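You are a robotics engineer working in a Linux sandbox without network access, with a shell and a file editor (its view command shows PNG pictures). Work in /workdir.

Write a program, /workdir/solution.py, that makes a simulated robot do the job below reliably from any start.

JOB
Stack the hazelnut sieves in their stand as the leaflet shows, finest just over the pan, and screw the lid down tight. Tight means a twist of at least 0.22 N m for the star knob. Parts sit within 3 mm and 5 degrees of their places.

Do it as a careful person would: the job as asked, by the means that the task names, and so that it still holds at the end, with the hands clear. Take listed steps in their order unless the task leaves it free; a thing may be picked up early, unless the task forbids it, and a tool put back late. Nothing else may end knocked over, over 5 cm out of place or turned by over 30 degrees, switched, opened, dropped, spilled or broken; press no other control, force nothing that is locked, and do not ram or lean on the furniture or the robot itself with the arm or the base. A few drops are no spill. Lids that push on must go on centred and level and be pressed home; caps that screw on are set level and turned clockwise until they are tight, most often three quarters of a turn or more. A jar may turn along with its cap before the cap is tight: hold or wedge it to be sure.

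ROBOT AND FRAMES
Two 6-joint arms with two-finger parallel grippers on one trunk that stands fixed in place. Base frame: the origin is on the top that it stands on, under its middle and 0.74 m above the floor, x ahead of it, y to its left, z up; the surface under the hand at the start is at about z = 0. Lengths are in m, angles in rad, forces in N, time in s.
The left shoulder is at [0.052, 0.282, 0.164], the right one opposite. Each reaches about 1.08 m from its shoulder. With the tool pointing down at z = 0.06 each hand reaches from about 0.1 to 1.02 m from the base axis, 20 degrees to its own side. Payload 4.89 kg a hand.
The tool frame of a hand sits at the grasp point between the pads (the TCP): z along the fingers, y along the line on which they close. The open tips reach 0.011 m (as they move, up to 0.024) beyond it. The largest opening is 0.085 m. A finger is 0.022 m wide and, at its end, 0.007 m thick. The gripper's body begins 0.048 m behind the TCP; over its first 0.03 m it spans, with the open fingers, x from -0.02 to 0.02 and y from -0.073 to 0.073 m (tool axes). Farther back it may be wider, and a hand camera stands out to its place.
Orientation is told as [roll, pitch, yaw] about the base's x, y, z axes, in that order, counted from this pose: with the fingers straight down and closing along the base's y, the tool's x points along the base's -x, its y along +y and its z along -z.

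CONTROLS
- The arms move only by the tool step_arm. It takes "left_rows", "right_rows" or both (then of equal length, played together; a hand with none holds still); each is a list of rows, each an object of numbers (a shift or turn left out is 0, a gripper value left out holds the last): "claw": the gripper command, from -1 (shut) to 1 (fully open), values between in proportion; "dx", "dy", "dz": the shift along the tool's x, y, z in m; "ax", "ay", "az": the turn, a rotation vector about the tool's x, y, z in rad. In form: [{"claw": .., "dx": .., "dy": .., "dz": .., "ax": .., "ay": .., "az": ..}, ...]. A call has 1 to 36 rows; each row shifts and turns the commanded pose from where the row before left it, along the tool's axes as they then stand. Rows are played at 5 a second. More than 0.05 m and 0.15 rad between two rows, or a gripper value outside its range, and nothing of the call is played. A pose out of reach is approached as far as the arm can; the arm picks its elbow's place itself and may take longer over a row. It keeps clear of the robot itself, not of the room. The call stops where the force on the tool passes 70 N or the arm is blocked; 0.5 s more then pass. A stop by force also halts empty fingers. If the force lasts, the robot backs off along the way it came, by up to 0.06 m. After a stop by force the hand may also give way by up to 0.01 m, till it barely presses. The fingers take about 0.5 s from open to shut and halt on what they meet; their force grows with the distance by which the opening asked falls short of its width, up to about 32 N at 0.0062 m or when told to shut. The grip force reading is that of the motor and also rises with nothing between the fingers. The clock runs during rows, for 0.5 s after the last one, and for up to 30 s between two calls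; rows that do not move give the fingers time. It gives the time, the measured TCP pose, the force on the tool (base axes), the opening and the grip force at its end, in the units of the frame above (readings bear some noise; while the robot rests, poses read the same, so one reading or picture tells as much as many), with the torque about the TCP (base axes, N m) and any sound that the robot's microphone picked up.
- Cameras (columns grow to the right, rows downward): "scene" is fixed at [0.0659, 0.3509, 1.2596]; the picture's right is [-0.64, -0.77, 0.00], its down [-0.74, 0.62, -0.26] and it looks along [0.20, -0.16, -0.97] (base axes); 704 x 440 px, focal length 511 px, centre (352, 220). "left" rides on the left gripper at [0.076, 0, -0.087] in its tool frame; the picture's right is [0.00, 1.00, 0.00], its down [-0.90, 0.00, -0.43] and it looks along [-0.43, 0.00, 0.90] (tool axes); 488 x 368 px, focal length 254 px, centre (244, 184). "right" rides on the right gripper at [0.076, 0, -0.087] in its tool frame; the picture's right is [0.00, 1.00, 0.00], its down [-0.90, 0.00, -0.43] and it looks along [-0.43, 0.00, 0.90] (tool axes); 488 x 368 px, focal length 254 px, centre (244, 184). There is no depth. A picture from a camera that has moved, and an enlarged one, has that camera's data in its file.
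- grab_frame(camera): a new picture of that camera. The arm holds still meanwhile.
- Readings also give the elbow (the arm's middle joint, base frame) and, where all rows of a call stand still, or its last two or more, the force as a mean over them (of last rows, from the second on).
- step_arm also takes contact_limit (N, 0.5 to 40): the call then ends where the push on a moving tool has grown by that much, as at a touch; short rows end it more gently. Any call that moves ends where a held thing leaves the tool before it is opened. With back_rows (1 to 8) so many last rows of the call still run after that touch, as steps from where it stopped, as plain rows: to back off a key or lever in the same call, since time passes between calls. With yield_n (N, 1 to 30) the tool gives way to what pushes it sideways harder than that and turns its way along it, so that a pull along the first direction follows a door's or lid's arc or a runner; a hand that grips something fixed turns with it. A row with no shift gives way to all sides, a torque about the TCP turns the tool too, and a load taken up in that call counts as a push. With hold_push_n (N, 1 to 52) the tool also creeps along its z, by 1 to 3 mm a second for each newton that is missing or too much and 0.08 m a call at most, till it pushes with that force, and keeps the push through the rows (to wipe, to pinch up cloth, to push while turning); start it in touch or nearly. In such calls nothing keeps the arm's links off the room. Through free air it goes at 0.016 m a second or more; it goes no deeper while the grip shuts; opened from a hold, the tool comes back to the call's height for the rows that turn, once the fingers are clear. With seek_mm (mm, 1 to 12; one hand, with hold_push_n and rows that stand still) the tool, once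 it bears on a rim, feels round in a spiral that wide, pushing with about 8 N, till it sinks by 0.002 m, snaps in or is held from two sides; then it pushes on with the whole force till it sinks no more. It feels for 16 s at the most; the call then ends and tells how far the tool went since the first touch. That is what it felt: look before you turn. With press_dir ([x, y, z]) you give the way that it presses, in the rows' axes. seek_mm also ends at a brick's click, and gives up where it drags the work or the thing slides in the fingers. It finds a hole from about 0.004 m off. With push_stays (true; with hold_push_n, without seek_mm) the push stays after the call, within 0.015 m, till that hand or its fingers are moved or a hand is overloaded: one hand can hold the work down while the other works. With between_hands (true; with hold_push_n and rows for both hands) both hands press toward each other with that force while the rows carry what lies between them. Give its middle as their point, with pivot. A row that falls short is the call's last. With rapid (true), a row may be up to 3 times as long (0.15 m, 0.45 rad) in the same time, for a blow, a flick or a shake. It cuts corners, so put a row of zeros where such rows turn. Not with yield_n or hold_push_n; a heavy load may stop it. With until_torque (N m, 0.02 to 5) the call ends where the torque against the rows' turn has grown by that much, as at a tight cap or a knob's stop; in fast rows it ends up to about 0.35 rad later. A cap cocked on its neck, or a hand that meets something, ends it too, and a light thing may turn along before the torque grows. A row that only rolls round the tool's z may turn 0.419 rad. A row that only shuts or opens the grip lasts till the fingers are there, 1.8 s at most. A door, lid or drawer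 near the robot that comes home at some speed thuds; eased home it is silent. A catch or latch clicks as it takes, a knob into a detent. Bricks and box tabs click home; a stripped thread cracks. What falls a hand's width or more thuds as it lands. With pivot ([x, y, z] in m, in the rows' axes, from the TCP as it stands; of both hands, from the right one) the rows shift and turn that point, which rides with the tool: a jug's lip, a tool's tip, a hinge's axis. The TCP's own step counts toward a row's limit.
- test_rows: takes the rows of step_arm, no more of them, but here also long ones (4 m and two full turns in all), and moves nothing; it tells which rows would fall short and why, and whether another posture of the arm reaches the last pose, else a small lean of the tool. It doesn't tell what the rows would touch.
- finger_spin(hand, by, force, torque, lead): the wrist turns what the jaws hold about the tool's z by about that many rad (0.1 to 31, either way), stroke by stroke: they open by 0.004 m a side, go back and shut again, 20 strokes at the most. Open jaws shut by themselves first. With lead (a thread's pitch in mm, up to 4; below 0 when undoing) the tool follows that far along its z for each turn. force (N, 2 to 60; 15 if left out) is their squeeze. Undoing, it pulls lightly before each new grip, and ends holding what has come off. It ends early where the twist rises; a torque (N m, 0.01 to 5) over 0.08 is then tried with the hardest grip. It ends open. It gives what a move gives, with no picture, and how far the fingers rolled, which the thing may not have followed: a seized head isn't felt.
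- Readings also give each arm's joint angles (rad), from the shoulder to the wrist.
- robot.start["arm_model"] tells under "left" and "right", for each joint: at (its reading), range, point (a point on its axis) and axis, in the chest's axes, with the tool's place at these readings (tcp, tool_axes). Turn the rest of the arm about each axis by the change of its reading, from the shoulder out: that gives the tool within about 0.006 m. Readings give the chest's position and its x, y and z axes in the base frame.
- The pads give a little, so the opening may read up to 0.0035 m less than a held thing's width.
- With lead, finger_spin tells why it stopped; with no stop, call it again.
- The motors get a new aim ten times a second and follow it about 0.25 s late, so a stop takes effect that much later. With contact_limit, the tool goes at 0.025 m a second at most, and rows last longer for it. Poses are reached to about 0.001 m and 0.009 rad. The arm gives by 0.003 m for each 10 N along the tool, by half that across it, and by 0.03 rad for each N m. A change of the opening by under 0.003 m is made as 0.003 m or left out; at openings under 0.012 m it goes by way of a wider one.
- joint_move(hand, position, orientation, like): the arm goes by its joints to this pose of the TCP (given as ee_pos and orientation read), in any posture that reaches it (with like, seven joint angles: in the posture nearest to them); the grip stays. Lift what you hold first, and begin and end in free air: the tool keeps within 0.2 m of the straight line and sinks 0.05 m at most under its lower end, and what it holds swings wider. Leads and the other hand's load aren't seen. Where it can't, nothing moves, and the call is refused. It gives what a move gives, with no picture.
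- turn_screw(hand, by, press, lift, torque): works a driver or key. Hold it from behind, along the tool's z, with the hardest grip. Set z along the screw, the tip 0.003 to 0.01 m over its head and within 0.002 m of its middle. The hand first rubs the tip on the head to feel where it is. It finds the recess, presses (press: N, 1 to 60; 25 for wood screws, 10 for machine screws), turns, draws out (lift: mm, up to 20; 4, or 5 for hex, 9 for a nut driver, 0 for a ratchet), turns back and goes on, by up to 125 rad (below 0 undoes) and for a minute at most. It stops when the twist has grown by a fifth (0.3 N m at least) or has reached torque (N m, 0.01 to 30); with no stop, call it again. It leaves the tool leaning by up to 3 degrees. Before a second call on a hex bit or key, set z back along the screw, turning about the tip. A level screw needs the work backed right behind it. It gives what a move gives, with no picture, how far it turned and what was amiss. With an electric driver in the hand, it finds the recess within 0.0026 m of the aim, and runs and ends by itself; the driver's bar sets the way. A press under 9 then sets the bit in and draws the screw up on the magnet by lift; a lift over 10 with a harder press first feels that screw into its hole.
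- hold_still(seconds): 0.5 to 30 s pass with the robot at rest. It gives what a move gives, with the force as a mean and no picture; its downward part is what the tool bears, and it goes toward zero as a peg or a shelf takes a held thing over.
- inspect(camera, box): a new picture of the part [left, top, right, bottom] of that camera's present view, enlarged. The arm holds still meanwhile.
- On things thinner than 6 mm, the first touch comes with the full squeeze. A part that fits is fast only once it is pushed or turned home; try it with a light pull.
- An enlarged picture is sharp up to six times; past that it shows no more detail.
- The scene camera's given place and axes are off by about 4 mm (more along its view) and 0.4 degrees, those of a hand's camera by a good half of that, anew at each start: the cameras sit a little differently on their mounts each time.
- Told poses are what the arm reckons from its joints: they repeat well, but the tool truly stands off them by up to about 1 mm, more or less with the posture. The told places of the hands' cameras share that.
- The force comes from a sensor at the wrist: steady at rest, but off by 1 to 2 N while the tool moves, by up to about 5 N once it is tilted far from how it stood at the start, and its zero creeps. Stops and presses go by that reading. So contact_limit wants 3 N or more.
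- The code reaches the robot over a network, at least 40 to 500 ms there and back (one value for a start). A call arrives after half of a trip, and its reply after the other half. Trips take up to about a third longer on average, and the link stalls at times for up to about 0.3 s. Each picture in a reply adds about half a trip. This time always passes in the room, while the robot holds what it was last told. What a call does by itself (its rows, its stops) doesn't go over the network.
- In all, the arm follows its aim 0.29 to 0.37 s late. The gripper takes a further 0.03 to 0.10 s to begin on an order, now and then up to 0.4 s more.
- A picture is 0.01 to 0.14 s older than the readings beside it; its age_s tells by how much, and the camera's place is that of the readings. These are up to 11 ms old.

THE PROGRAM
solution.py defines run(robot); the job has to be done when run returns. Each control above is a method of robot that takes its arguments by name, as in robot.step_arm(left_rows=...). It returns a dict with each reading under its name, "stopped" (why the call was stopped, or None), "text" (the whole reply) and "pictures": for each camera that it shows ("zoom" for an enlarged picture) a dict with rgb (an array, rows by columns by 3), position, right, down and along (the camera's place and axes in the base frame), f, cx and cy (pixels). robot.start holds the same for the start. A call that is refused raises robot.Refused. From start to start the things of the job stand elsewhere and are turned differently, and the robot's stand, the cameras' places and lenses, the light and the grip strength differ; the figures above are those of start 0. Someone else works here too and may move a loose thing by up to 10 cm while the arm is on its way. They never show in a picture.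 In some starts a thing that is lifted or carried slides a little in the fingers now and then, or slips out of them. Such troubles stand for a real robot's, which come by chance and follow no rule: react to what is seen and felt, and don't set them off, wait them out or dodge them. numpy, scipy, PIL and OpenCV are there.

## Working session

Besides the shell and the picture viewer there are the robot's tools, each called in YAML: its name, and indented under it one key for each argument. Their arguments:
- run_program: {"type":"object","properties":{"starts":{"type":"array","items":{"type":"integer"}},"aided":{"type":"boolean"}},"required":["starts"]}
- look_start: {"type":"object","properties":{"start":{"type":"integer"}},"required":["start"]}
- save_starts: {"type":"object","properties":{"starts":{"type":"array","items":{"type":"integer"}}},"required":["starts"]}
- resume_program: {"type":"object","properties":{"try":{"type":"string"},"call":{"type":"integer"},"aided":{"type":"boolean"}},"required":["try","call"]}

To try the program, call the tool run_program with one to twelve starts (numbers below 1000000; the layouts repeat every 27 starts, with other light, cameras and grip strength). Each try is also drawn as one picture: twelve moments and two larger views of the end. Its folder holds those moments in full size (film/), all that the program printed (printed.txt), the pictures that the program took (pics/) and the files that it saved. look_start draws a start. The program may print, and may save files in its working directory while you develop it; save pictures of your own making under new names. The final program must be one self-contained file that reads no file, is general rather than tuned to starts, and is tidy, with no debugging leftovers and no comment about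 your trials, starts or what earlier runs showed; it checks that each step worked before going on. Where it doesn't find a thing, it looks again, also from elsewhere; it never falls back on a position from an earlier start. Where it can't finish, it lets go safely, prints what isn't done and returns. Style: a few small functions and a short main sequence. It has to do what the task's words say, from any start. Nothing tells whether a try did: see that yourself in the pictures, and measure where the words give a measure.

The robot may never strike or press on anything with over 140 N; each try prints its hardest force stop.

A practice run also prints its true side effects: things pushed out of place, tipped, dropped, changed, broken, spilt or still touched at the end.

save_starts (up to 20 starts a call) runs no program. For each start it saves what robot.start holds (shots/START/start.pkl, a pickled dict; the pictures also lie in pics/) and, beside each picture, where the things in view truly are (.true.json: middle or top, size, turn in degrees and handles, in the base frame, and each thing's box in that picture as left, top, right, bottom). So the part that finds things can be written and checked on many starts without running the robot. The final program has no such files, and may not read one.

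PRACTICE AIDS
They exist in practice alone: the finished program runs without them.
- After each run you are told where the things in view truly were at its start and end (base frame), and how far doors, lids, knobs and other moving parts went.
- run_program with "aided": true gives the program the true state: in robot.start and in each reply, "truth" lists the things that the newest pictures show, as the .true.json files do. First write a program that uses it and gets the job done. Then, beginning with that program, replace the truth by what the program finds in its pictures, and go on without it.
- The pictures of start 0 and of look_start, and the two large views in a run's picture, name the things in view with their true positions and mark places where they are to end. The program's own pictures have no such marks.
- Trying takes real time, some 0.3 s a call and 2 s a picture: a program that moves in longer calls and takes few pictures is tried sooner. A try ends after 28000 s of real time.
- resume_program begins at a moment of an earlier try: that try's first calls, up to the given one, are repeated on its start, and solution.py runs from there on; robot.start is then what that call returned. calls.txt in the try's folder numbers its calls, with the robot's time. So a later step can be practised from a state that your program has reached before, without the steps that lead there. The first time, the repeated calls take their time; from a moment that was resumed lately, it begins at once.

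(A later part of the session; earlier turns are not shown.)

View /workdir/dev/m0.png

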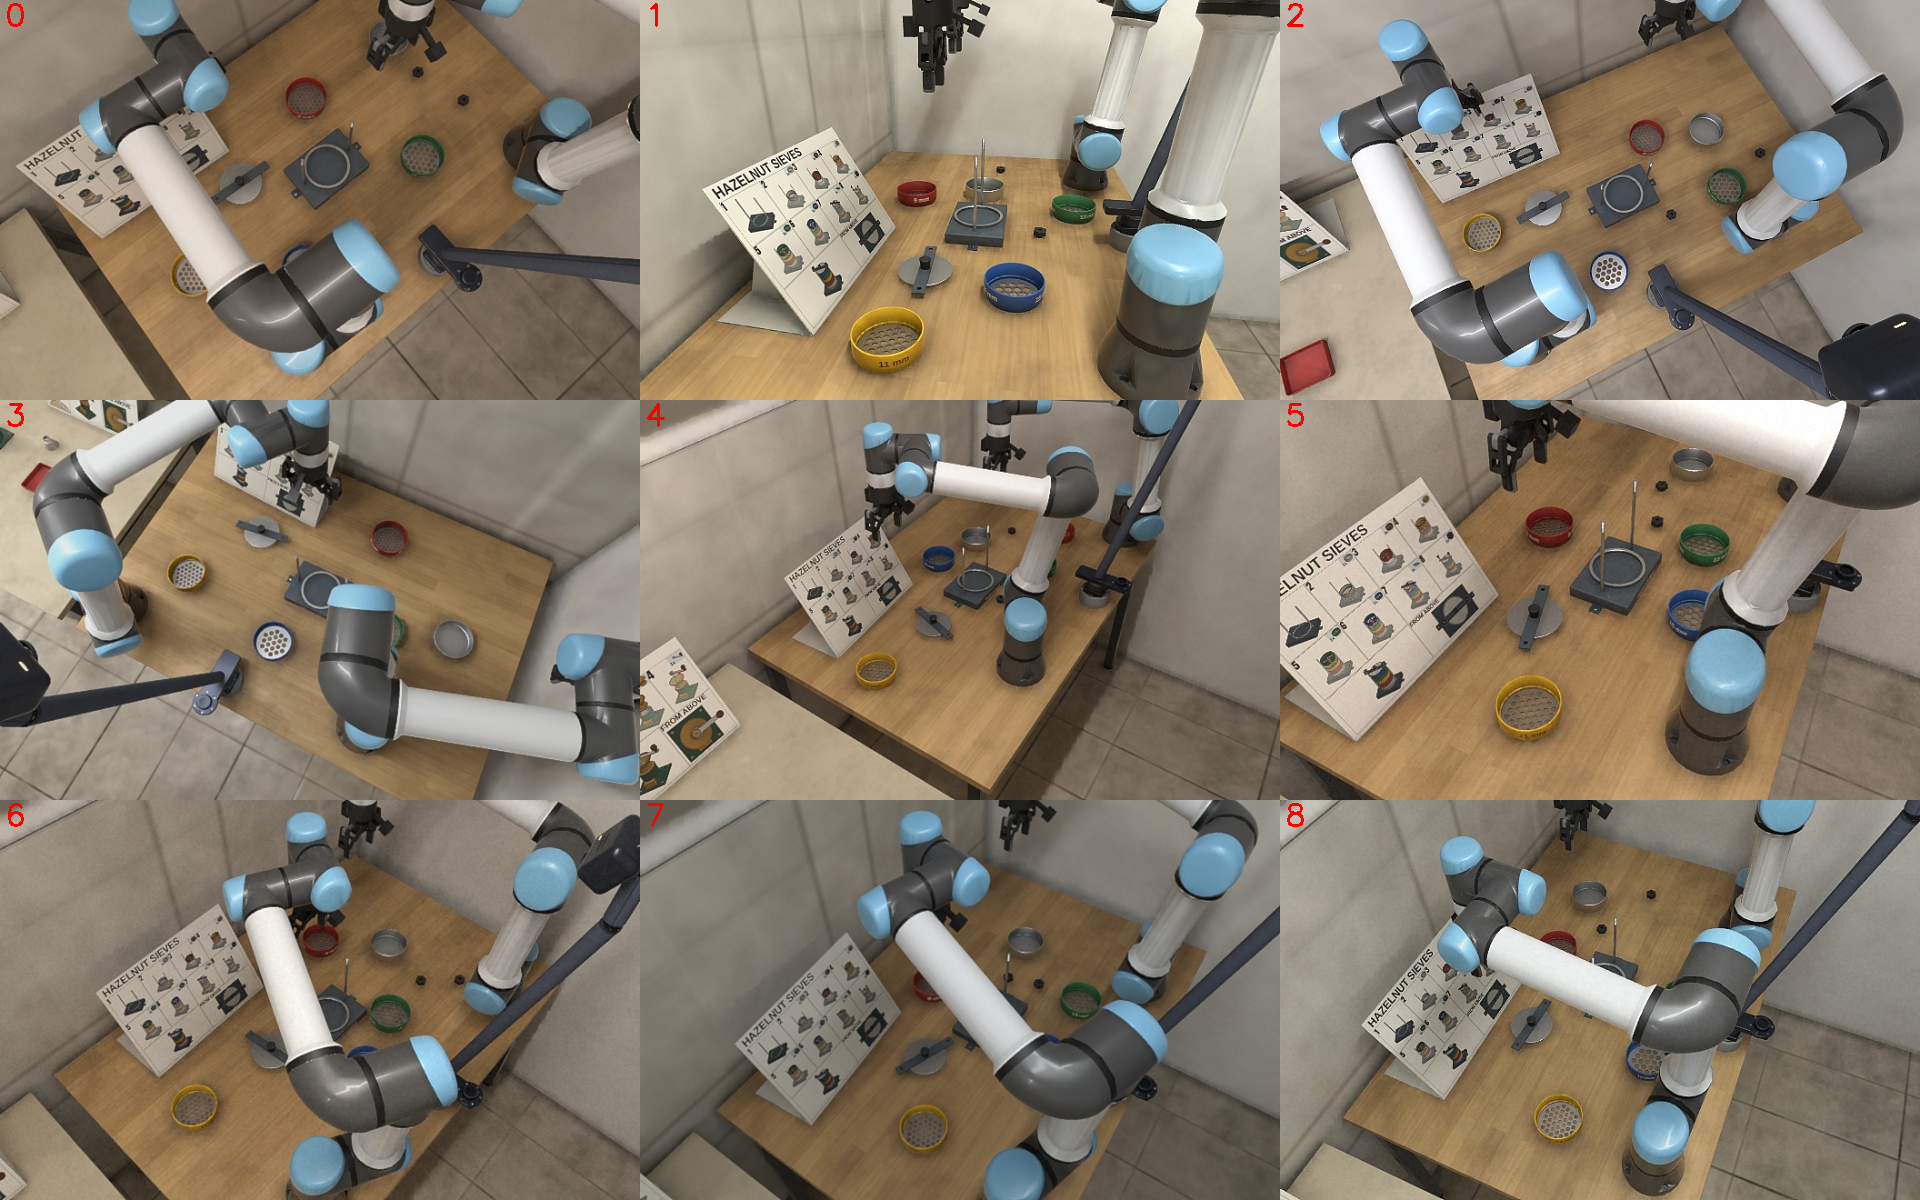

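View /workdir/dev/m1.png

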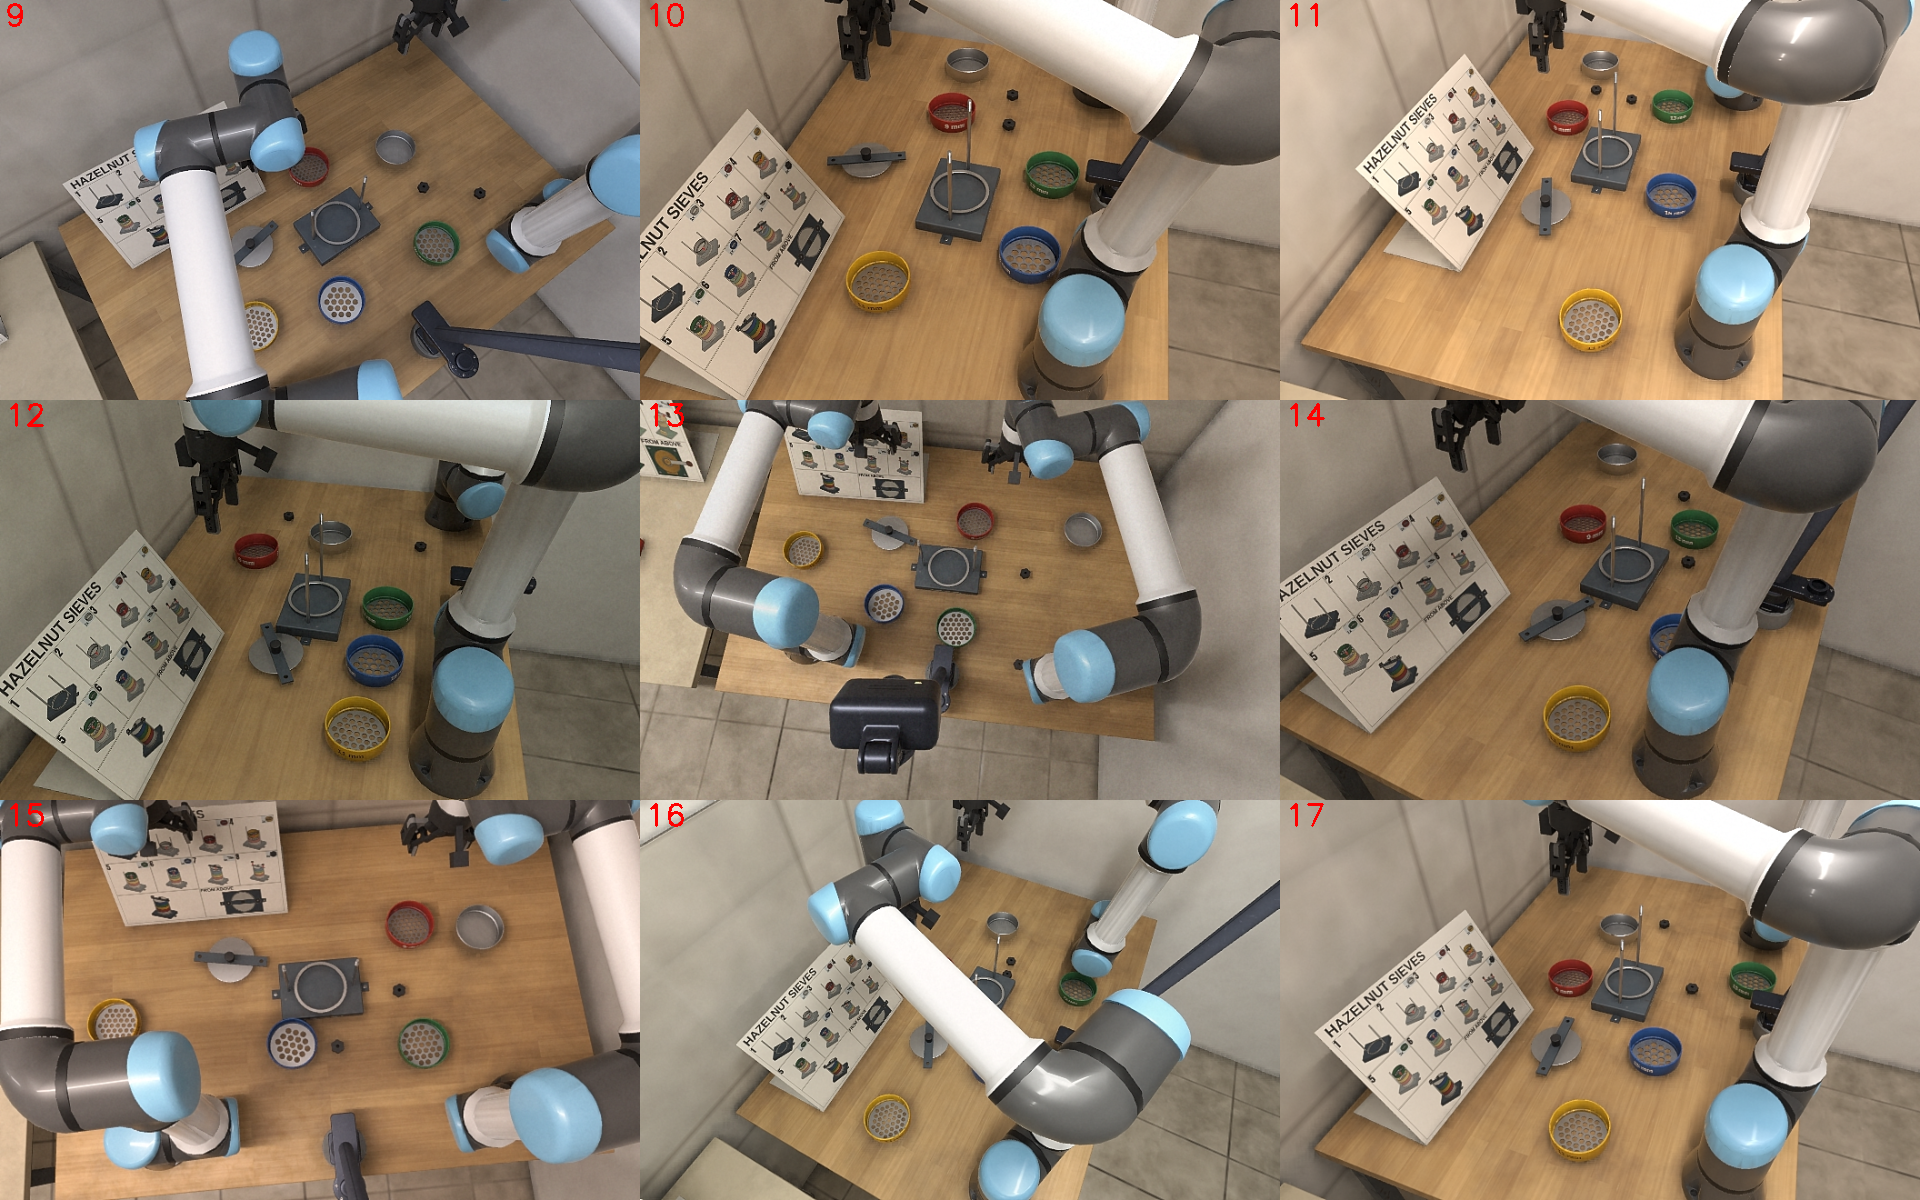

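View /workdir/dev/m2.png

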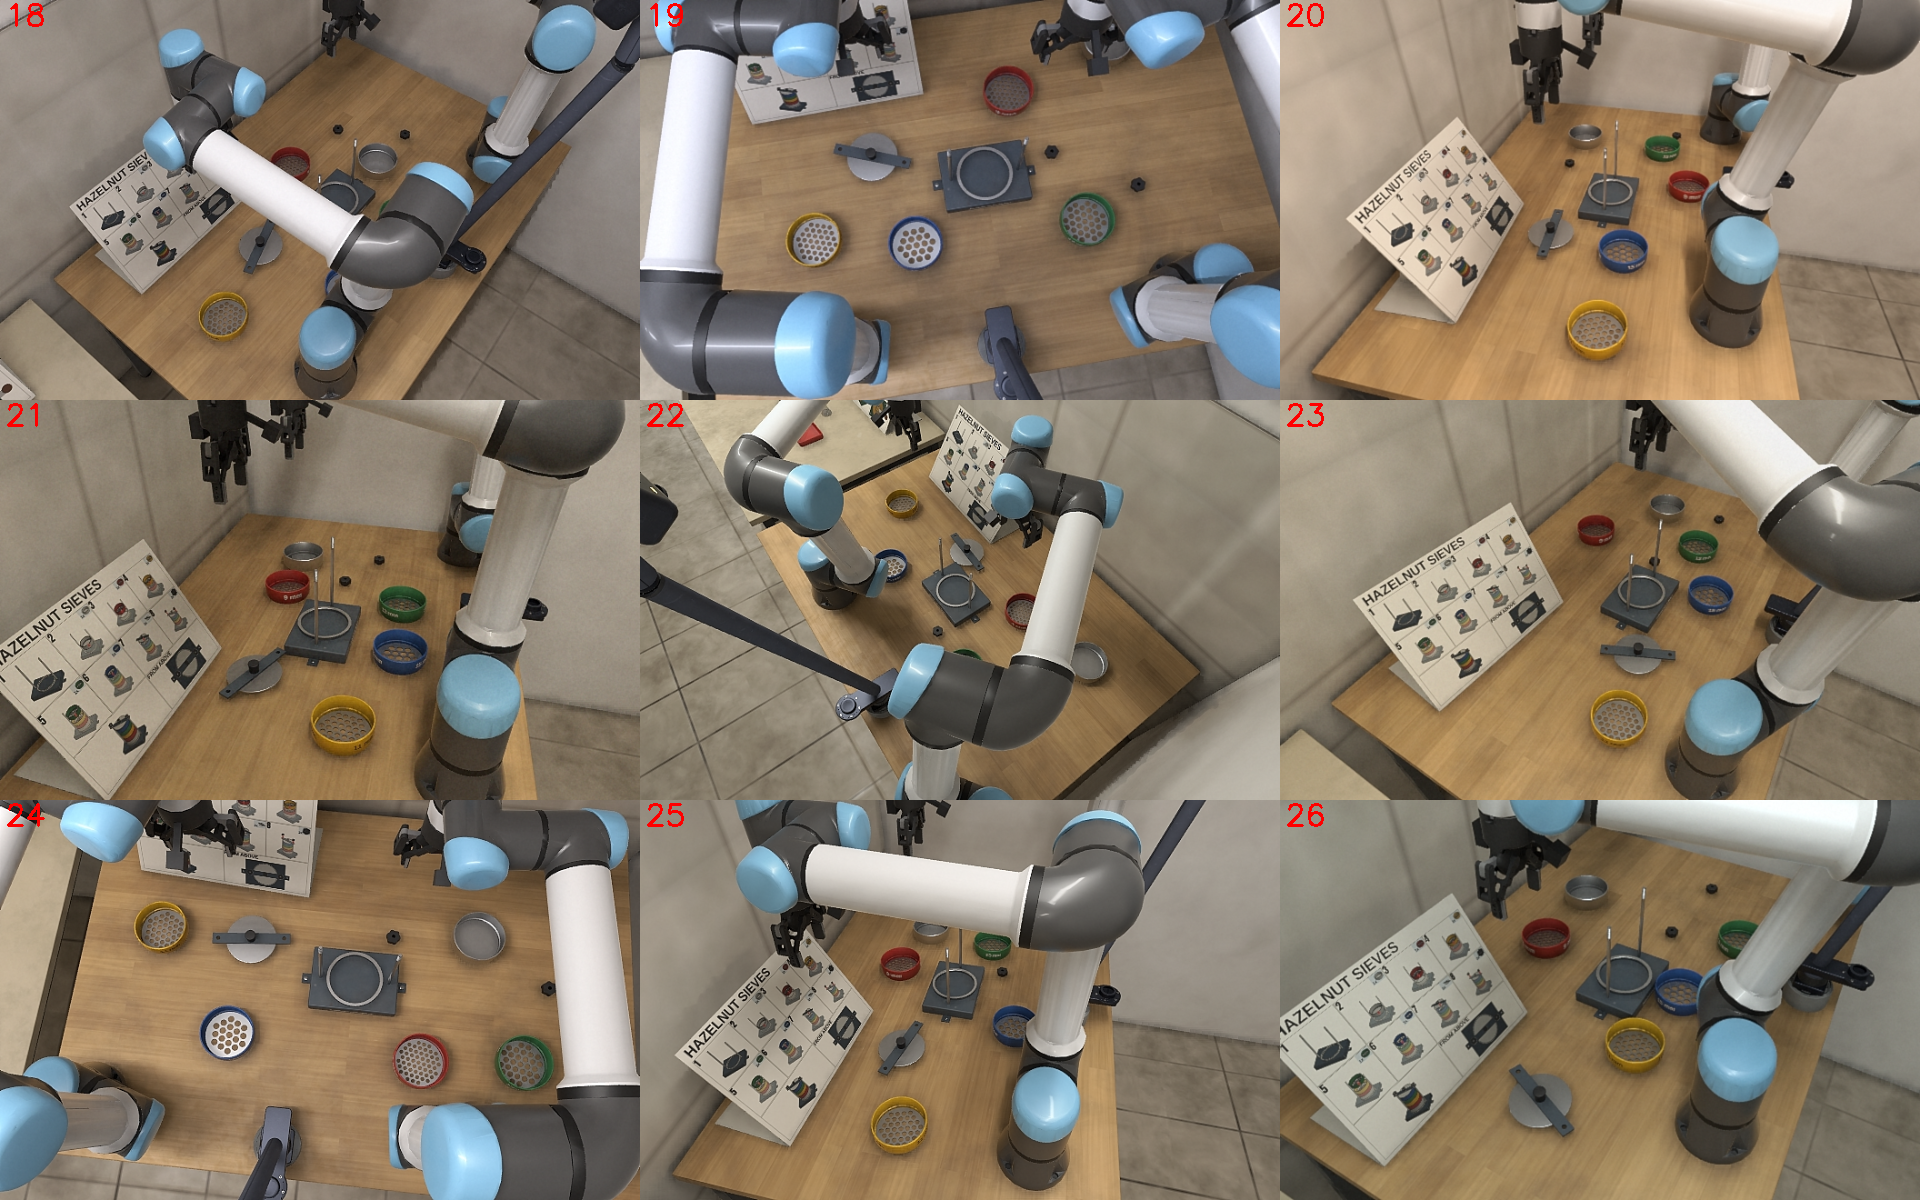

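```bash
cd /workdir; cat > solution.py <<'E'
import numpy as np
def run(robot):
    print(robot.start.keys())
    print(robot.start.get('truth'))
    for box in ([60,130,290,380],[130,140,290,260],[120,220,280,370],[320,140,420,290],[275,260,355,330],[225,330,325,415],[370,280,455,350],[275,190,335,235],[450,205,510,255],[350,170,410,230]):
        r=robot.inspect(camera='scene',box=box)
        print(r['text'])
    r=robot.hold_still(seconds=0.5)
    print(r)
    r=robot.grab_frame(camera='left')
    print(r['text'], r.keys())
    r=robot.step_arm(left_rows=[{'dz':0.01}])
    print(r['text'], r.keys(), r['pictures'].keys())
    r=robot.test_rows(left_rows=[{'dz':0.01},{'dx':-1.0}])
    print(r)
E
```

```text
(no output)
```

run_program:
  starts: [1]
  aided: true

```text
start 1: the program ran to its end; ended at 6 s after 14 calls; force stops 0; side effects: none; picture: runs/004_start1/film.png
truly, at the start (base frame, m): sieve pan middle [0.386, -0.251, 0.02], turned 176.0 degrees; red sieve middle [0.587, -0.186, 0.02], turned -32.0 degrees; yellow sieve middle [0.476, 0.435, 0.02], turned 87.0 degrees; green sieve middle [0.124, -0.149, 0.02], turned -24.0 degrees; blue sieve middle [0.275, 0.253, 0.02], turned 127.0 degrees; sieve lid middle [0.468, 0.205, 0.019], turned -86.0 degrees; star knob middle [0.35, -0.477, 0.01], turned 150.0 degrees; star knob middle [0.219, -0.006, 0.01], turned 22.0 degrees; leaflet middle [0.7, 0.217, 0.133], turned -93.0 degrees
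truly, at the end (base frame, m): sieve pan middle [0.386, -0.251, 0.02], turned 176.0 degrees; red sieve middle [0.587, -0.186, 0.02], turned -32.0 degrees; yellow sieve middle [0.476, 0.435, 0.02], turned 87.0 degrees; green sieve middle [0.124, -0.149, 0.02], turned -24.0 degrees; blue sieve middle [0.275, 0.253, 0.02], turned 127.0 degrees; sieve lid middle [0.468, 0.205, 0.019], turned -86.0 degrees; star knob middle [0.35, -0.477, 0.01], turned 150.0 degrees; star knob middle [0.219, -0.006, 0.01], turned 22.0 degrees; leaflet middle [0.7, 0.217, 0.133], turned -93.0 degrees
0, 0.0, 0.0]
right_contact_force: [0.0, 0.1, 0.2]
right_ft_torque: [0.0, 0.0, -0.01]
right_opening: 0.0853
right_gripper_force: 0.0
right_joint angles: [0.005, -0.133, 0.0, 1.466, 1.333, 1.571, 0.005]
right_elbow: [0.0038, -0.4129, 0.5851]
left joints allow a turn about the tool's z of: [3.316, -2.618]
chest position: [-0.0, -0.0001, 0.1639]
chest axes: [[1.0, 0.0, 0.0], [0.0, 1.0, 0.0], [0.0, 0.0, 1.0]] dict_keys(['stopped', 'text', 'time', 'left_ee_pos', 'left_orientation', 'left_contact_force', 'left_ft_torque', 'left_opening', 'left_gripper_force', 'left_joint angles', 'left_elbow', 'right_ee_pos', 'right_orientation', 'right_contact_force', 'right_ft_torque', 'right_opening', 'right_gripper_force', 'right_joint angles', 'right_elbow', "left joints allow a turn about the tool's z of", 'chest position', 'chest axes', 'truth', 'pictures']) dict_keys([])
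{'stopped': None, 'text': 'left hand would fall short: row 2 (row 2: joint 3 at its end (1 is at the shoulder); short by 0.652 m and 0.0 rad; no clear posture reaches the last pose from here)', 'left hand would fall short': 'row 2 (row 2: joint 3 at its end (1 is at the shoulder); short by 0.652 m and 0.0 rad; no clear posture reaches the last pose from here)', 'truth': [{'name': 'sieve pan', 'centre': [0.386, -0.251, 0.02], 'size': [0.121, 0.121, 0.04], 'yaw': 176.0, 'tilt': 0, 'foot_top_z': [0.0, 0.04]}, {'name': 'red sieve', 'centre': [0.587, -0.186, 0.02], 'size': [0.121, 0.121, 0.04], 'yaw': -32.0, 'tilt': 0, 'foot_top_z': [0.0, 0.04]}, {'name': 'yellow sieve', 'centre': [0.476, 0.435, 0.02], 'size': [0.121, 0.121, 0.04], 'yaw': 87.0, 'tilt': 0, 'foot_top_z': [0.0, 0.04]}, {'name': 'green sieve', 'centre': [0.124, -0.149, 0.02], 'size': [0.121, 0.121, 0.04], 'yaw': -24.0, 'tilt': 0, 'foot_top_z': [0.0, 0.04]}, {'name': 'blue sieve', 'centre': [0.275, 0.253, 0.02], 'size': [0.121, 0.121, 0.04], 'yaw': 127.0, 'tilt': 0, 'foot_top_z': [0.0, 0.04]}, {'name': 'sieve lid', 'centre': [0.468, 0.205, 0.019], 'size': [0.184, 0.12, 0.038], 'yaw': -86.0, 'tilt': 0, 'foot_top_z': [0.0, 0.038]}, {'name': 'star knob', 'centre': [0.35, -0.477, 0.01], 'size': [0.034, 0.034, 0.02], 'yaw': 150.0, 'tilt': 0, 'foot_top_z': [0.0, 0.02]}, {'name': 'star knob', 'centre': [0.219, -0.006, 0.01], 'size': [0.034, 0.034, 0.02], 'yaw': 22.0, 'tilt': 0, 'foot_top_z': [0.0, 0.02]}, {'name': 'leaflet', 'centre': [0.7, 0.217, 0.133], 'size': [0.42, 0.193, 0.265], 'yaw': -93.0, 'tilt': 0, 'foot_top_z': [0.0, 0.265]}], 'pictures': {}}
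```

```bash
cd /workdir; ls -R runs/004_start1; cat runs/004_start1/calls.txt; head -c 3500 runs/004_start1/printed.txt | tail -c 1800; cat runs/004_start1/pics/001*json
```

```text
runs/004_start1:
calls.txt
film
film.png
pics
printed.txt
solution.py

runs/004_start1/film:
00_0s.png
01_0s.png
02_0s.png
03_6s.png
04_6s.png
05_6s.png
06_6s.png
07_6s.png
08_6s.png
09_6s.png
10_6s.png
11_6s.png

runs/004_start1/pics:
000_left.json
000_left.png
000_right.json
000_right.png
000_scene.json
000_scene.png
001_zoom.json
001_zoom.png
002_zoom.json
002_zoom.png
003_zoom.json
003_zoom.png
004_zoom.json
004_zoom.png
005_zoom.json
005_zoom.png
006_zoom.json
006_zoom.png
007_zoom.json
007_zoom.png
008_zoom.json
008_zoom.png
009_zoom.json
009_zoom.png
010_zoom.json
010_zoom.png
012_left.json
012_left.png
1 0.1 s inspect
2 0.4 s inspect
3 0.7 s inspect
4 1.0 s inspect
5 1.3 s inspect
6 1.6 s inspect
7 1.9 s inspect
8 2.2 s inspect
9 2.5 s inspect
10 2.8 s inspect
11 4.1 s hold_still
12 4.3 s grab_frame
13 5.5 s step_arm
14 5.7 s test_rows
7 times; it has an f, cx and cy of its own
2.93 times; it has an f, cx and cy of its own
2.93 times; it has an f, cx and cy of its own
6.29 times; it has an f, cx and cy of its own
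5.18 times; it has an f, cx and cy of its own
6.29 times; it has an f, cx and cy of its own
9.78 times; it has an f, cx and cy of its own
8.80 times; it has an f, cx and cy of its own
7.33 times; it has an f, cx and cy of its own
{'stopped': None, 'text': 'time: 4.1\nleft_ee_pos: [0.4542, 0.1378, 0.3956]\nleft_orientation: [0.0, 0.001, 0.0]\nleft_contact_force: [-0.1, 0.0, 0.0]\nleft_mean force: [0.0, 0.02, 0.06]\nleft_ft_torque: [-0.01, 0.0, 0.0]\nleft_opening: 0.0853\nleft_gripper_force: 0.0\nleft_joint angles: [0.34, -0.054, 0.0, 1.499, 1.443, 1.571, 0.34]\nleft_elbow: [0.0361, 0.421, 0.5878]\nright_ee_pos: [0.4842, -0.2835, 0.4351]\nright_orientation: [0.0, 0.0, 0.0]\nright_contact_force: [0.2, -0.2, 0.0]\nright_mean force: [-0.04, 0.02, 0.1]\nright_ft_torque: [0.03, 0.02, 0.0]\nright_opening: 0.0853\nright_gripper_force: 0.1\nright_joint angles: [0.005, -0.133, 0.0, 1.466, 1.333, 1.571, 0.005]\nright_elbow: [0.0038, -0.4129, 0.5851]\nchest position: [-0.0, -0.0001, 0.1639]\nchest axes: [[1.0, 0.0, 0.0], [0.0, 1.0, 0.0], [0.0, 0.0, 1.0]]', 'time': 4.1, 'left_ee_pos': [0.4542, 0.1378, 0.3956], 'left_orientation': [0.0, 0.001, 0.0], 'left_contact_force': [-0.1, 0.0, 0.0], 'left_mean force': [0.0, 0.02, 0.06], 'left_ft_torque': [-0.01, 0.0, 0.0], 'left_opening': 0.0853, 'left_gripper_force': 0.0, 'left_joint angles': [0.34, -0.054, 0.0, 1.499, 1.443, 1.571, 0.34], 'left_elbow': [0.0361, 0.421, 0.5878], 'right_ee_pos': [0.4842, -0.2835, 0.4351], 'right_orientation': [0.0, 0.0, 0.0], 'right_contact_force': [0.2, -0.2, 0.0], 'right_mean force': [-0.04, 0.02, 0.1], 'right_ft_torque': [0.03, 0.02{"position": [0.2747, 0.9521, 0.5056], "right": [-0.9889, -0.1489, 0.0], "down": [-0.0598, 0.3973, -0.9158], "along": [0.1364, -0.9055, -0.4017], "f": 802.5, "cx": 619.5, "cy": 158.4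, "age_s": 0.043}
```

View /workdir/runs/004_start1/pics/001_zoom.png

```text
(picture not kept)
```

```bash
cd /workdir; cat > dev/mm.py <<'E'
import sys, numpy as np, cv2
from PIL import Image
def mont(files,out,cols=3,w=640,h=440):
    ims=[]
    for f in files:
        im=np.array(Image.open(f).convert('RGB')) if isinstance(f,str) else f
        s=min(w/im.shape[1],h/im.shape[0])
        im=cv2.resize(im,(int(im.shape[1]*s),int(im.shape[0]*s)),interpolation=cv2.INTER_AREA if s<1 else cv2.INTER_CUBIC)
        c=np.zeros((h,w,3),np.uint8); c[:im.shape[0],:im.shape[1]]=im
        if isinstance(f,str): cv2.putText(c,f.split('/')[-1][:-4],(3,14),0,0.5,(255,255,0),1)
        ims.append(c)
    while len(ims)%cols: ims.append(np.zeros((h,w,3),np.uint8))
    Image.fromarray(np.vstack([np.hstack(ims[i:i+cols]) for i in range(0,len(ims),cols)])).save(out)
if __name__=='__main__':
    mont(sys.argv[4:],'dev/o.png',int(sys.argv[1]),int(sys.argv[2]),int(sys.argv[3]))
E
python3 dev/mm.py 3 560 440 runs/004_start1/pics/00[4-9]_zoom.png; python3 -c "
from PIL import Image; import glob
for f in sorted(glob.glob('runs/004_start1/pics/*zoom.png')): print(f, Image.open(f).size)"
```

```text
runs/004_start1/pics/001_zoom.png (704, 440)
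runs/004_start1/pics/002_zoom.png (704, 440)
runs/004_start1/pics/003_zoom.png (704, 440)
runs/004_start1/pics/004_zoom.png (704, 440)
runs/004_start1/pics/005_zoom.png (704, 440)
runs/004_start1/pics/006_zoom.png (704, 440)
runs/004_start1/pics/007_zoom.png (704, 440)
runs/004_start1/pics/008_zoom.png (704, 440)
runs/004_start1/pics/009_zoom.png (704, 440)
runs/004_start1/pics/010_zoom.png (704, 440)
```

View /workdir/dev/o.png

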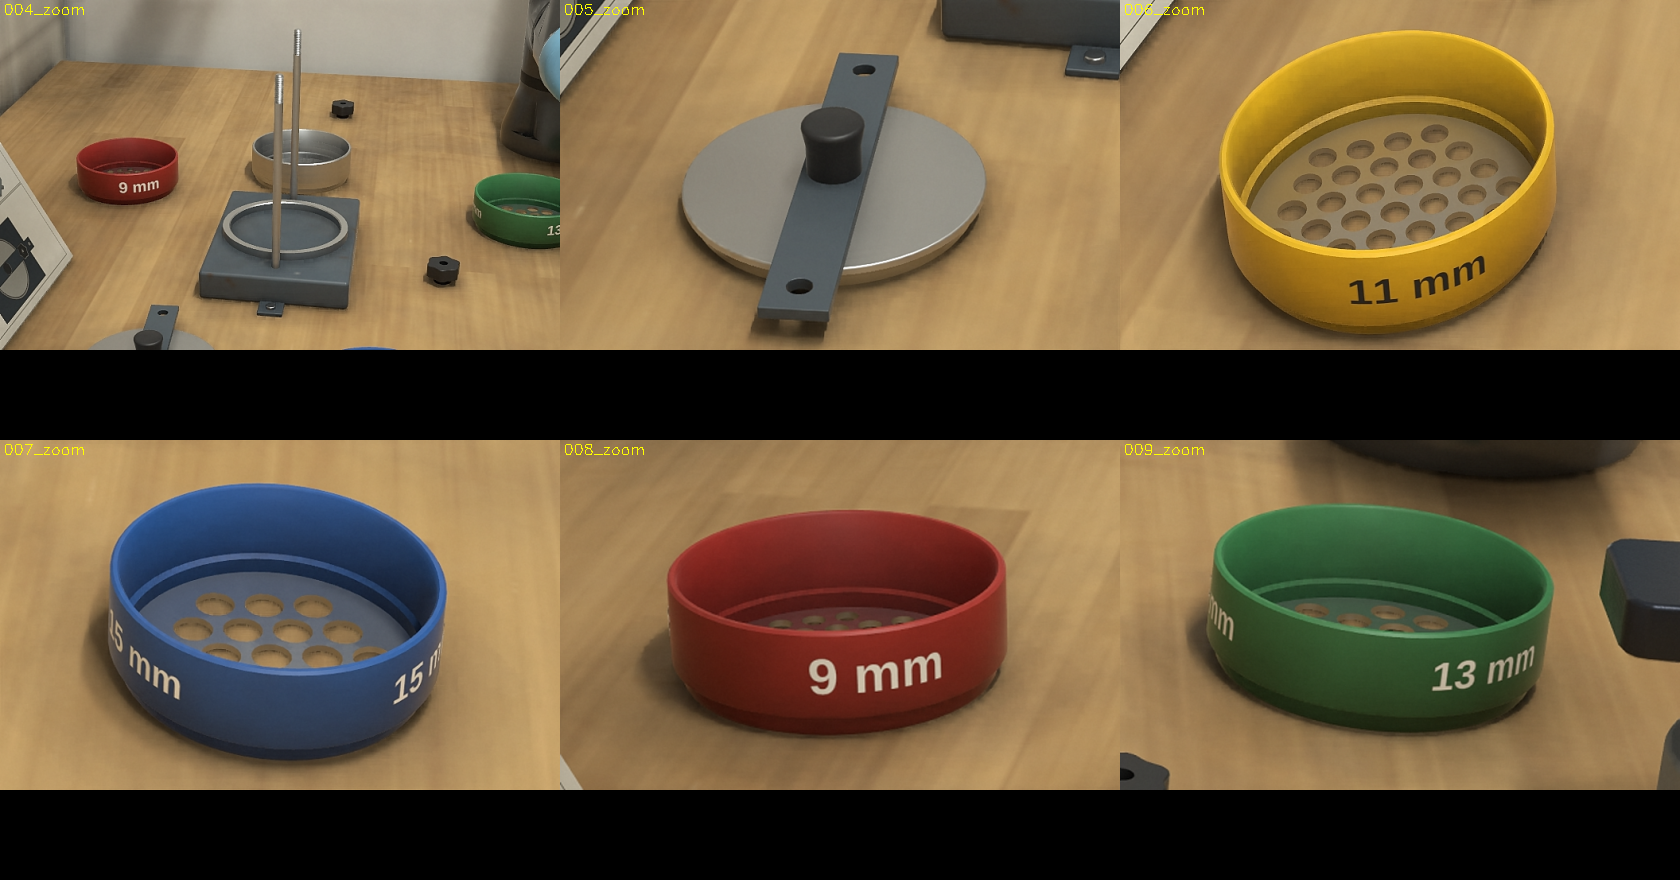

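```bash
cd /workdir; cat > dev/x0.py <<'E'
import numpy as np, pickle
from scipy.spatial.transform import Rotation as Rot
R0=np.diag([-1.,1,-1])
def rmat(rpy): return Rot.from_euler('xyz',rpy).as_matrix()@R0
class H:
    def __init__(s,robot):
        s.r=robot; s.last=robot.start; s.n=0
    def pose(s,h): return np.array(s.last[h+'_ee_pos']), rmat(s.last[h+'_orientation'])
    def rows(s,h,p,R,step=0.045,ang=0.14,claw=None):
        p0,Ra=s.pose(h); p=np.array(p,float)
        rv=Rot.from_matrix(Ra.T@R).as_rotvec()
        n=int(max(1,np.ceil(np.linalg.norm(p-p0)/step),np.ceil(np.linalg.norm(rv)/ang)))
        out=[]
        for i in range(n):
            Ri=Ra@Rot.from_rotvec(rv*i/n).as_matrix()
            d=Ri.T@(p-p0)/n
            r=dict(dx=d[0],dy=d[1],dz=d[2],ax=rv[0]/n,ay=rv[1]/n,az=rv[2]/n)
            r={k:float(v) for k,v in r.items()}
            if claw is not None: r['claw']=claw
            out.append(r)
        return out
    def go(s,h,p,rpy=(0,0,0),step=0.045,claw=None,**kw):
        R=rmat(rpy)
        s.last=s.r.step_arm(**{h+'_rows':s.rows(h,p,R,step,claw=claw)},**kw)
        s.show(h,'go %s %s'%(np.round(p,4),np.round(rpy,3)))
        return s.last
    def show(s,h,m=''):
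        l=s.last
        print(m,'|t',l['time'],l[h+'_ee_pos'],l[h+'_orientation'],'F',l[h+'_contact_force'],l.get(h+'_mean force'),'T',l[h+'_ft_torque'],'op',l[h+'_opening'],l[h+'_gripper_force'],'stop',l['stopped'])
    def claw(s,h,c,n=1):
        s.last=s.r.step_arm(**{h+'_rows':[{'claw':c}]*n}); s.show(h,'claw %s'%c)
    def pic(s,h,box=None):
        r=s.r.grab_frame(camera=h) if box is None else s.r.inspect(camera=h,box=[int(b) for b in box])
        return list(r['pictures'].values())[0]
def proj(c,P):
    d=np.asarray(P,float)-c['position']
    return np.stack([c['cx']+c['f']*(d@c['right'])/(d@c['along']),c['cy']+c['f']*(d@c['down'])/(d@c['along'])],-1)
def zoom(h_,h,c,P,half):
    u,v=proj(c,P)
    return h_.pic(h,[max(0,u-half*488/368),max(0,v-half),min(488,u+half*488/368),min(368,v+half)])
E
cat dev/x0.py > solution.py; cat >> solution.py <<'E'
def run(robot):
    h=H(robot)
    h.go('left',[0.52,0.217,0.33],[0,-0.45,0])
    c=h.pic('left')
    for x in (-0.14,0,0.14):
        for z in (0.2,0.12,0.05):
            zoom(h,'left',c,[0.61+z*0.68,0.217+x,z],45)
    h.go('left',[0.46,0.205,0.33],[0,0,0])
    h.go('left',[0.468,0.205,0.12],[0,0,0])
    c=h.pic('left')
    zoom(h,'left',c,[0.468,0.205,0.02],110)
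    zoom(h,'left',c,[0.463,0.28,0.015],30)
    zoom(h,'left',c,[0.473,0.13,0.015],30)
    h.go('left',[0.468,0.205,0.35],[0,0,0])
    h.go('left',[0.468,0.35,0.35],[0,0,0])
    h.go('right',[0.40,-0.03,0.35],[0,0,0])
    c=h.pic('right')
    zoom(h,'right',c,[0.39,0.0,0.03],70)
    h.go('right',[0.25,-0.03,0.35],[0,0,0])
    c=h.pic('right')
    zoom(h,'right',c,[0.39,0.0,0.12],100)
    h.go('right',[0.22,-0.006,0.08],[0,0,0])
    c=h.pic('right')
    zoom(h,'right',c,[0.219,-0.006,0.01],35)
    h.go('right',[0.14,-0.006,0.06],[0,-0.6,0])
    c=h.pic('right')
    zoom(h,'right',c,[0.219,-0.006,0.01],35)
E
```

```text
(no output)
```

run_program:
  starts: [1]
  aided: true

```text
start 1: the program ran to its end; ended at 24 s after 31 calls; force stops 0; side effects: none; picture: runs/005_start1/film.png
truly, at the start (base frame, m): sieve pan middle [0.386, -0.251, 0.02], turned 176.0 degrees; red sieve middle [0.587, -0.186, 0.02], turned -32.0 degrees; yellow sieve middle [0.476, 0.435, 0.02], turned 87.0 degrees; green sieve middle [0.124, -0.149, 0.02], turned -24.0 degrees; blue sieve middle [0.275, 0.253, 0.02], turned 127.0 degrees; sieve lid middle [0.468, 0.205, 0.019], turned -86.0 degrees; star knob middle [0.35, -0.477, 0.01], turned 150.0 degrees; star knob middle [0.219, -0.006, 0.01], turned 22.0 degrees; leaflet middle [0.7, 0.217, 0.133], turned -93.0 degrees
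truly, at the end (base frame, m): sieve pan middle [0.386, -0.251, 0.02], turned 176.0 degrees; red sieve middle [0.587, -0.186, 0.02], turned -32.0 degrees; yellow sieve middle [0.476, 0.435, 0.02], turned 87.0 degrees; green sieve middle [0.124, -0.149, 0.02], turned -24.0 degrees; blue sieve middle [0.275, 0.253, 0.02], turned 127.0 degrees; sieve lid middle [0.468, 0.205, 0.019], turned -86.0 degrees; star knob middle [0.35, -0.477, 0.01], turned 150.0 degrees; star knob middle [0.219, -0.006, 0.01], turned 22.0 degrees; leaflet middle [0.7, 0.217, 0.133], turned -93.0 degrees
go [0.52  0.217 0.33 ] [ 0.   -0.45  0.  ] |t 1.6 [0.5198, 0.2174, 0.3298] [0.0, -0.449, -0.002] F [-0.6, 1.5, 0.2] None T [-0.21, -0.11, -0.09] op 0.0853 0.1 stop None
go [0.46  0.205 0.33 ] [0 0 0] |t 6.2 [0.4603, 0.2049, 0.3303] [-0.005, -0.004, 0.003] F [0.4, 0.0, -0.3] None T [0.01, 0.07, -0.01] op 0.0853 0.0 stop None
go [0.468 0.205 0.12 ] [0 0 0] |t 8.1 [0.4671, 0.2062, 0.1199] [0.003, 0.002, 0.003] F [-0.2, -0.3, 0.5] None T [0.04, -0.03, 0.01] op 0.0853 0.1 stop None
go [0.468 0.205 0.35 ] [0 0 0] |t 11.4 [0.4678, 0.204, 0.3501] [0.002, 0.002, -0.005] F [0.1, -0.1, -0.2] None T [0.02, 0.02, -0.01] op 0.0853 0.1 stop None
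go [0.468 0.35  0.35 ] [0 0 0] |t 13.1 [0.4684, 0.3503, 0.3499] [0.0, 0.004, 0.003] F [-0.2, 0.3, -0.4] None T [-0.02, -0.03, 0.0] op 0.0853 0.2 stop None
go [ 0.4  -0.03  0.35] [0 0 0] |t 15.4 [0.3996, -0.0302, 0.3503] [-0.003, 0.0, 0.0] F [0.1, 0.3, 0.1] None T [-0.03, -0.02, 0.04] op 0.0853 0.0 stop None
go [ 0.25 -0.03  0.35] [0 0 0] |t 17.7 [0.2507, -0.0304, 0.3492] [0.0, -0.002, 0.0] F [0.1, -0.2, 0.3] None T [0.03, 0.0, 0.03] op 0.0853 0.1 stop None
go [ 0.22  -0.006  0.08 ] [0 0 0] |t 20.6 [0.2186, -0.005, 0.0804] [0.0, 0.0, 0.0] F [0.1, 0.1, -0.2] None T [0.0, -0.01, 0.04] op 0.0853 0.1 stop None
go [ 0.14  -0.006  0.06 ] [ 0.  -0.6  0. ] |t 23.1 [0.1532, -0.0052, 0.063] [0.007, -0.497, -0.004] F [0.2, 2.1, -0.6] None T [-0.29, -0.04, -0.15] op 0.0853 0.0 stop None
```

```bash
cd /workdir; ls runs/005_start1/pics/*.png | tr '\n' ' '; python3 dev/mm.py 4 488 368 runs/005_start1/pics/0{02,03,04,05,06,07,08,09,10,11}_*.png
```

```text
runs/005_start1/pics/000_left.png runs/005_start1/pics/000_right.png runs/005_start1/pics/000_scene.png runs/005_start1/pics/002_left.png runs/005_start1/pics/003_zoom.png runs/005_start1/pics/004_zoom.png runs/005_start1/pics/005_zoom.png runs/005_start1/pics/006_zoom.png runs/005_start1/pics/007_zoom.png runs/005_start1/pics/008_zoom.png runs/005_start1/pics/009_zoom.png runs/005_start1/pics/010_zoom.png runs/005_start1/pics/011_zoom.png runs/005_start1/pics/015_left.png runs/005_start1/pics/016_zoom.png runs/005_start1/pics/017_zoom.png runs/005_start1/pics/018_zoom.png runs/005_start1/pics/023_right.png runs/005_start1/pics/024_zoom.png runs/005_start1/pics/027_right.png runs/005_start1/pics/028_zoom.png runs/005_start1/pics/030_right.png runs/005_start1/pics/031_zoom.png runs/005_start1/pics/034_right.png runs/005_start1/pics/035_zoom.png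 
```

View /workdir/dev/o.png

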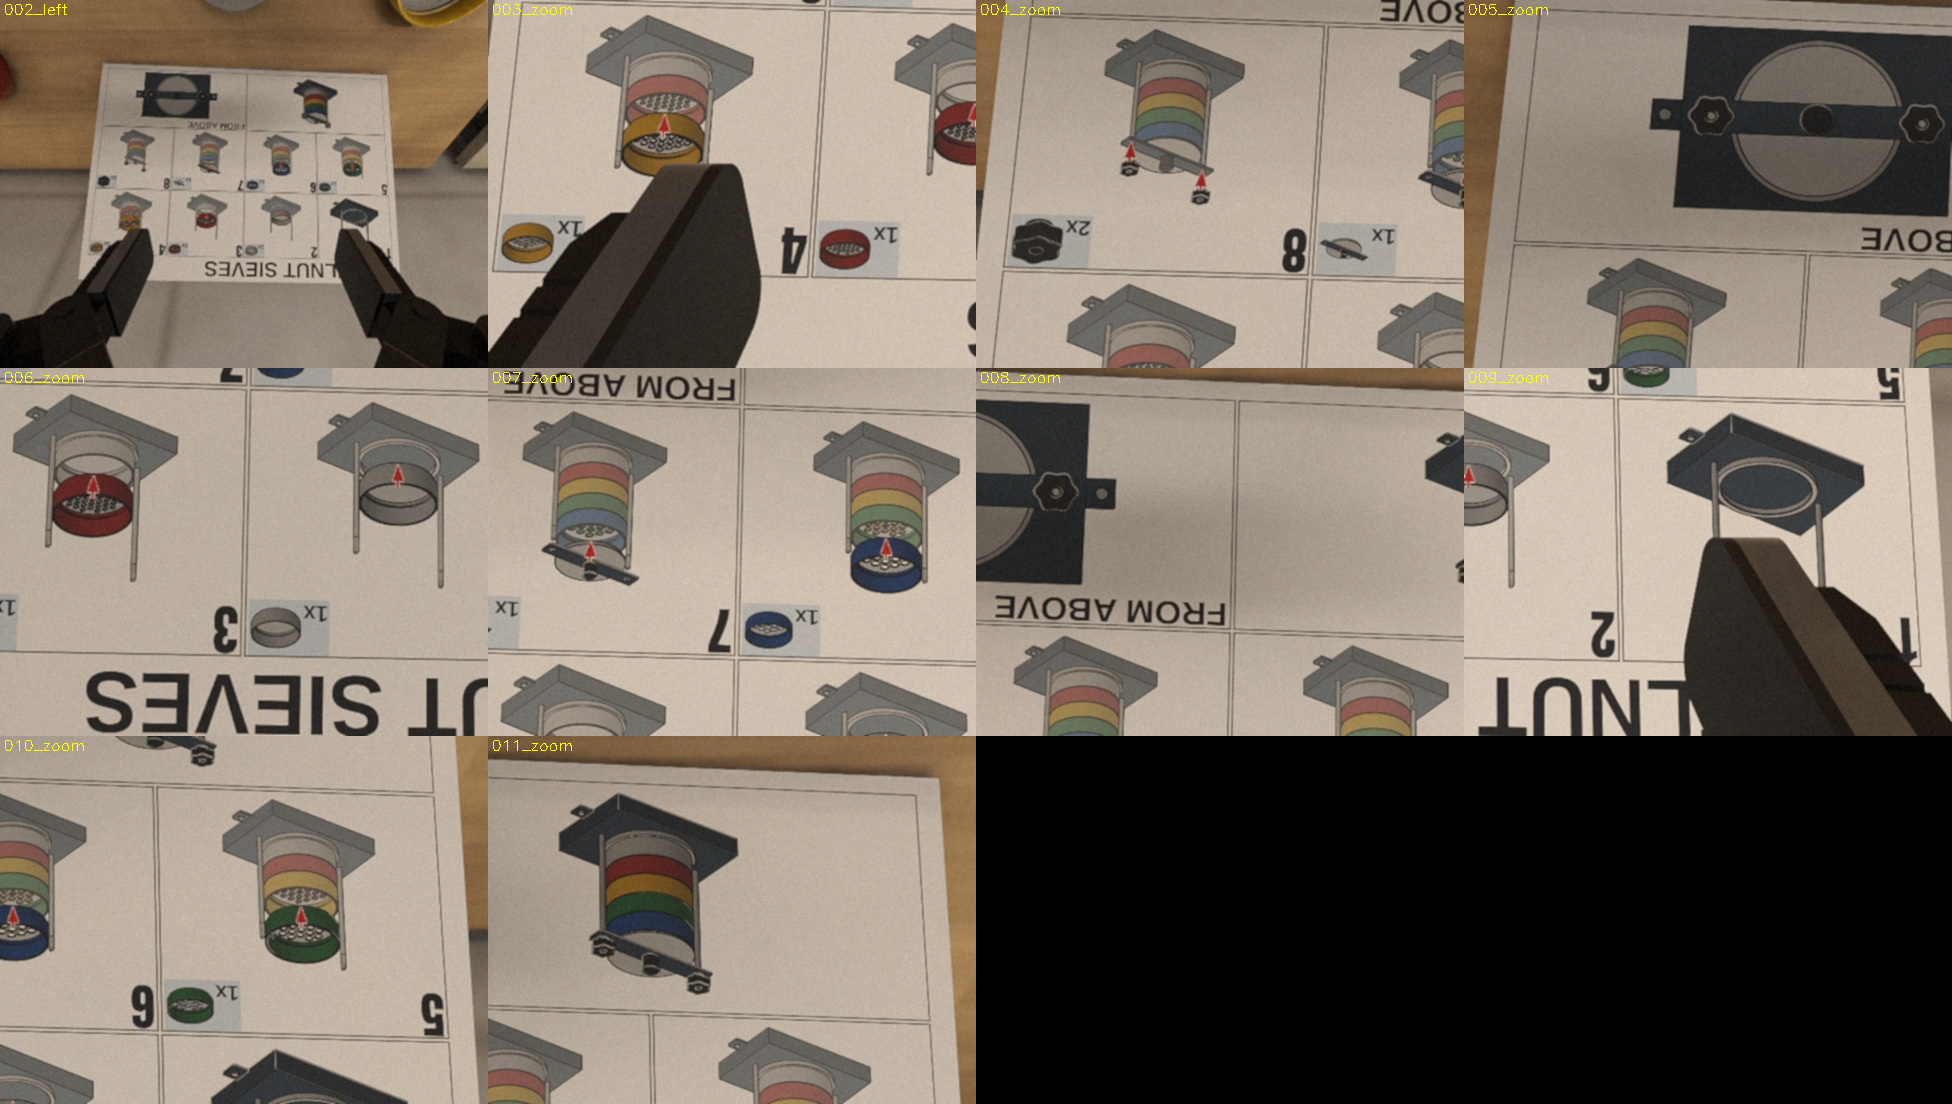

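```bash
cd /workdir; python3 dev/mm.py 4 488 368 runs/005_start1/pics/0{15,16,17,18,23,24,27,28,30,31,34,35}_*.png
```

```text
(no output)
```

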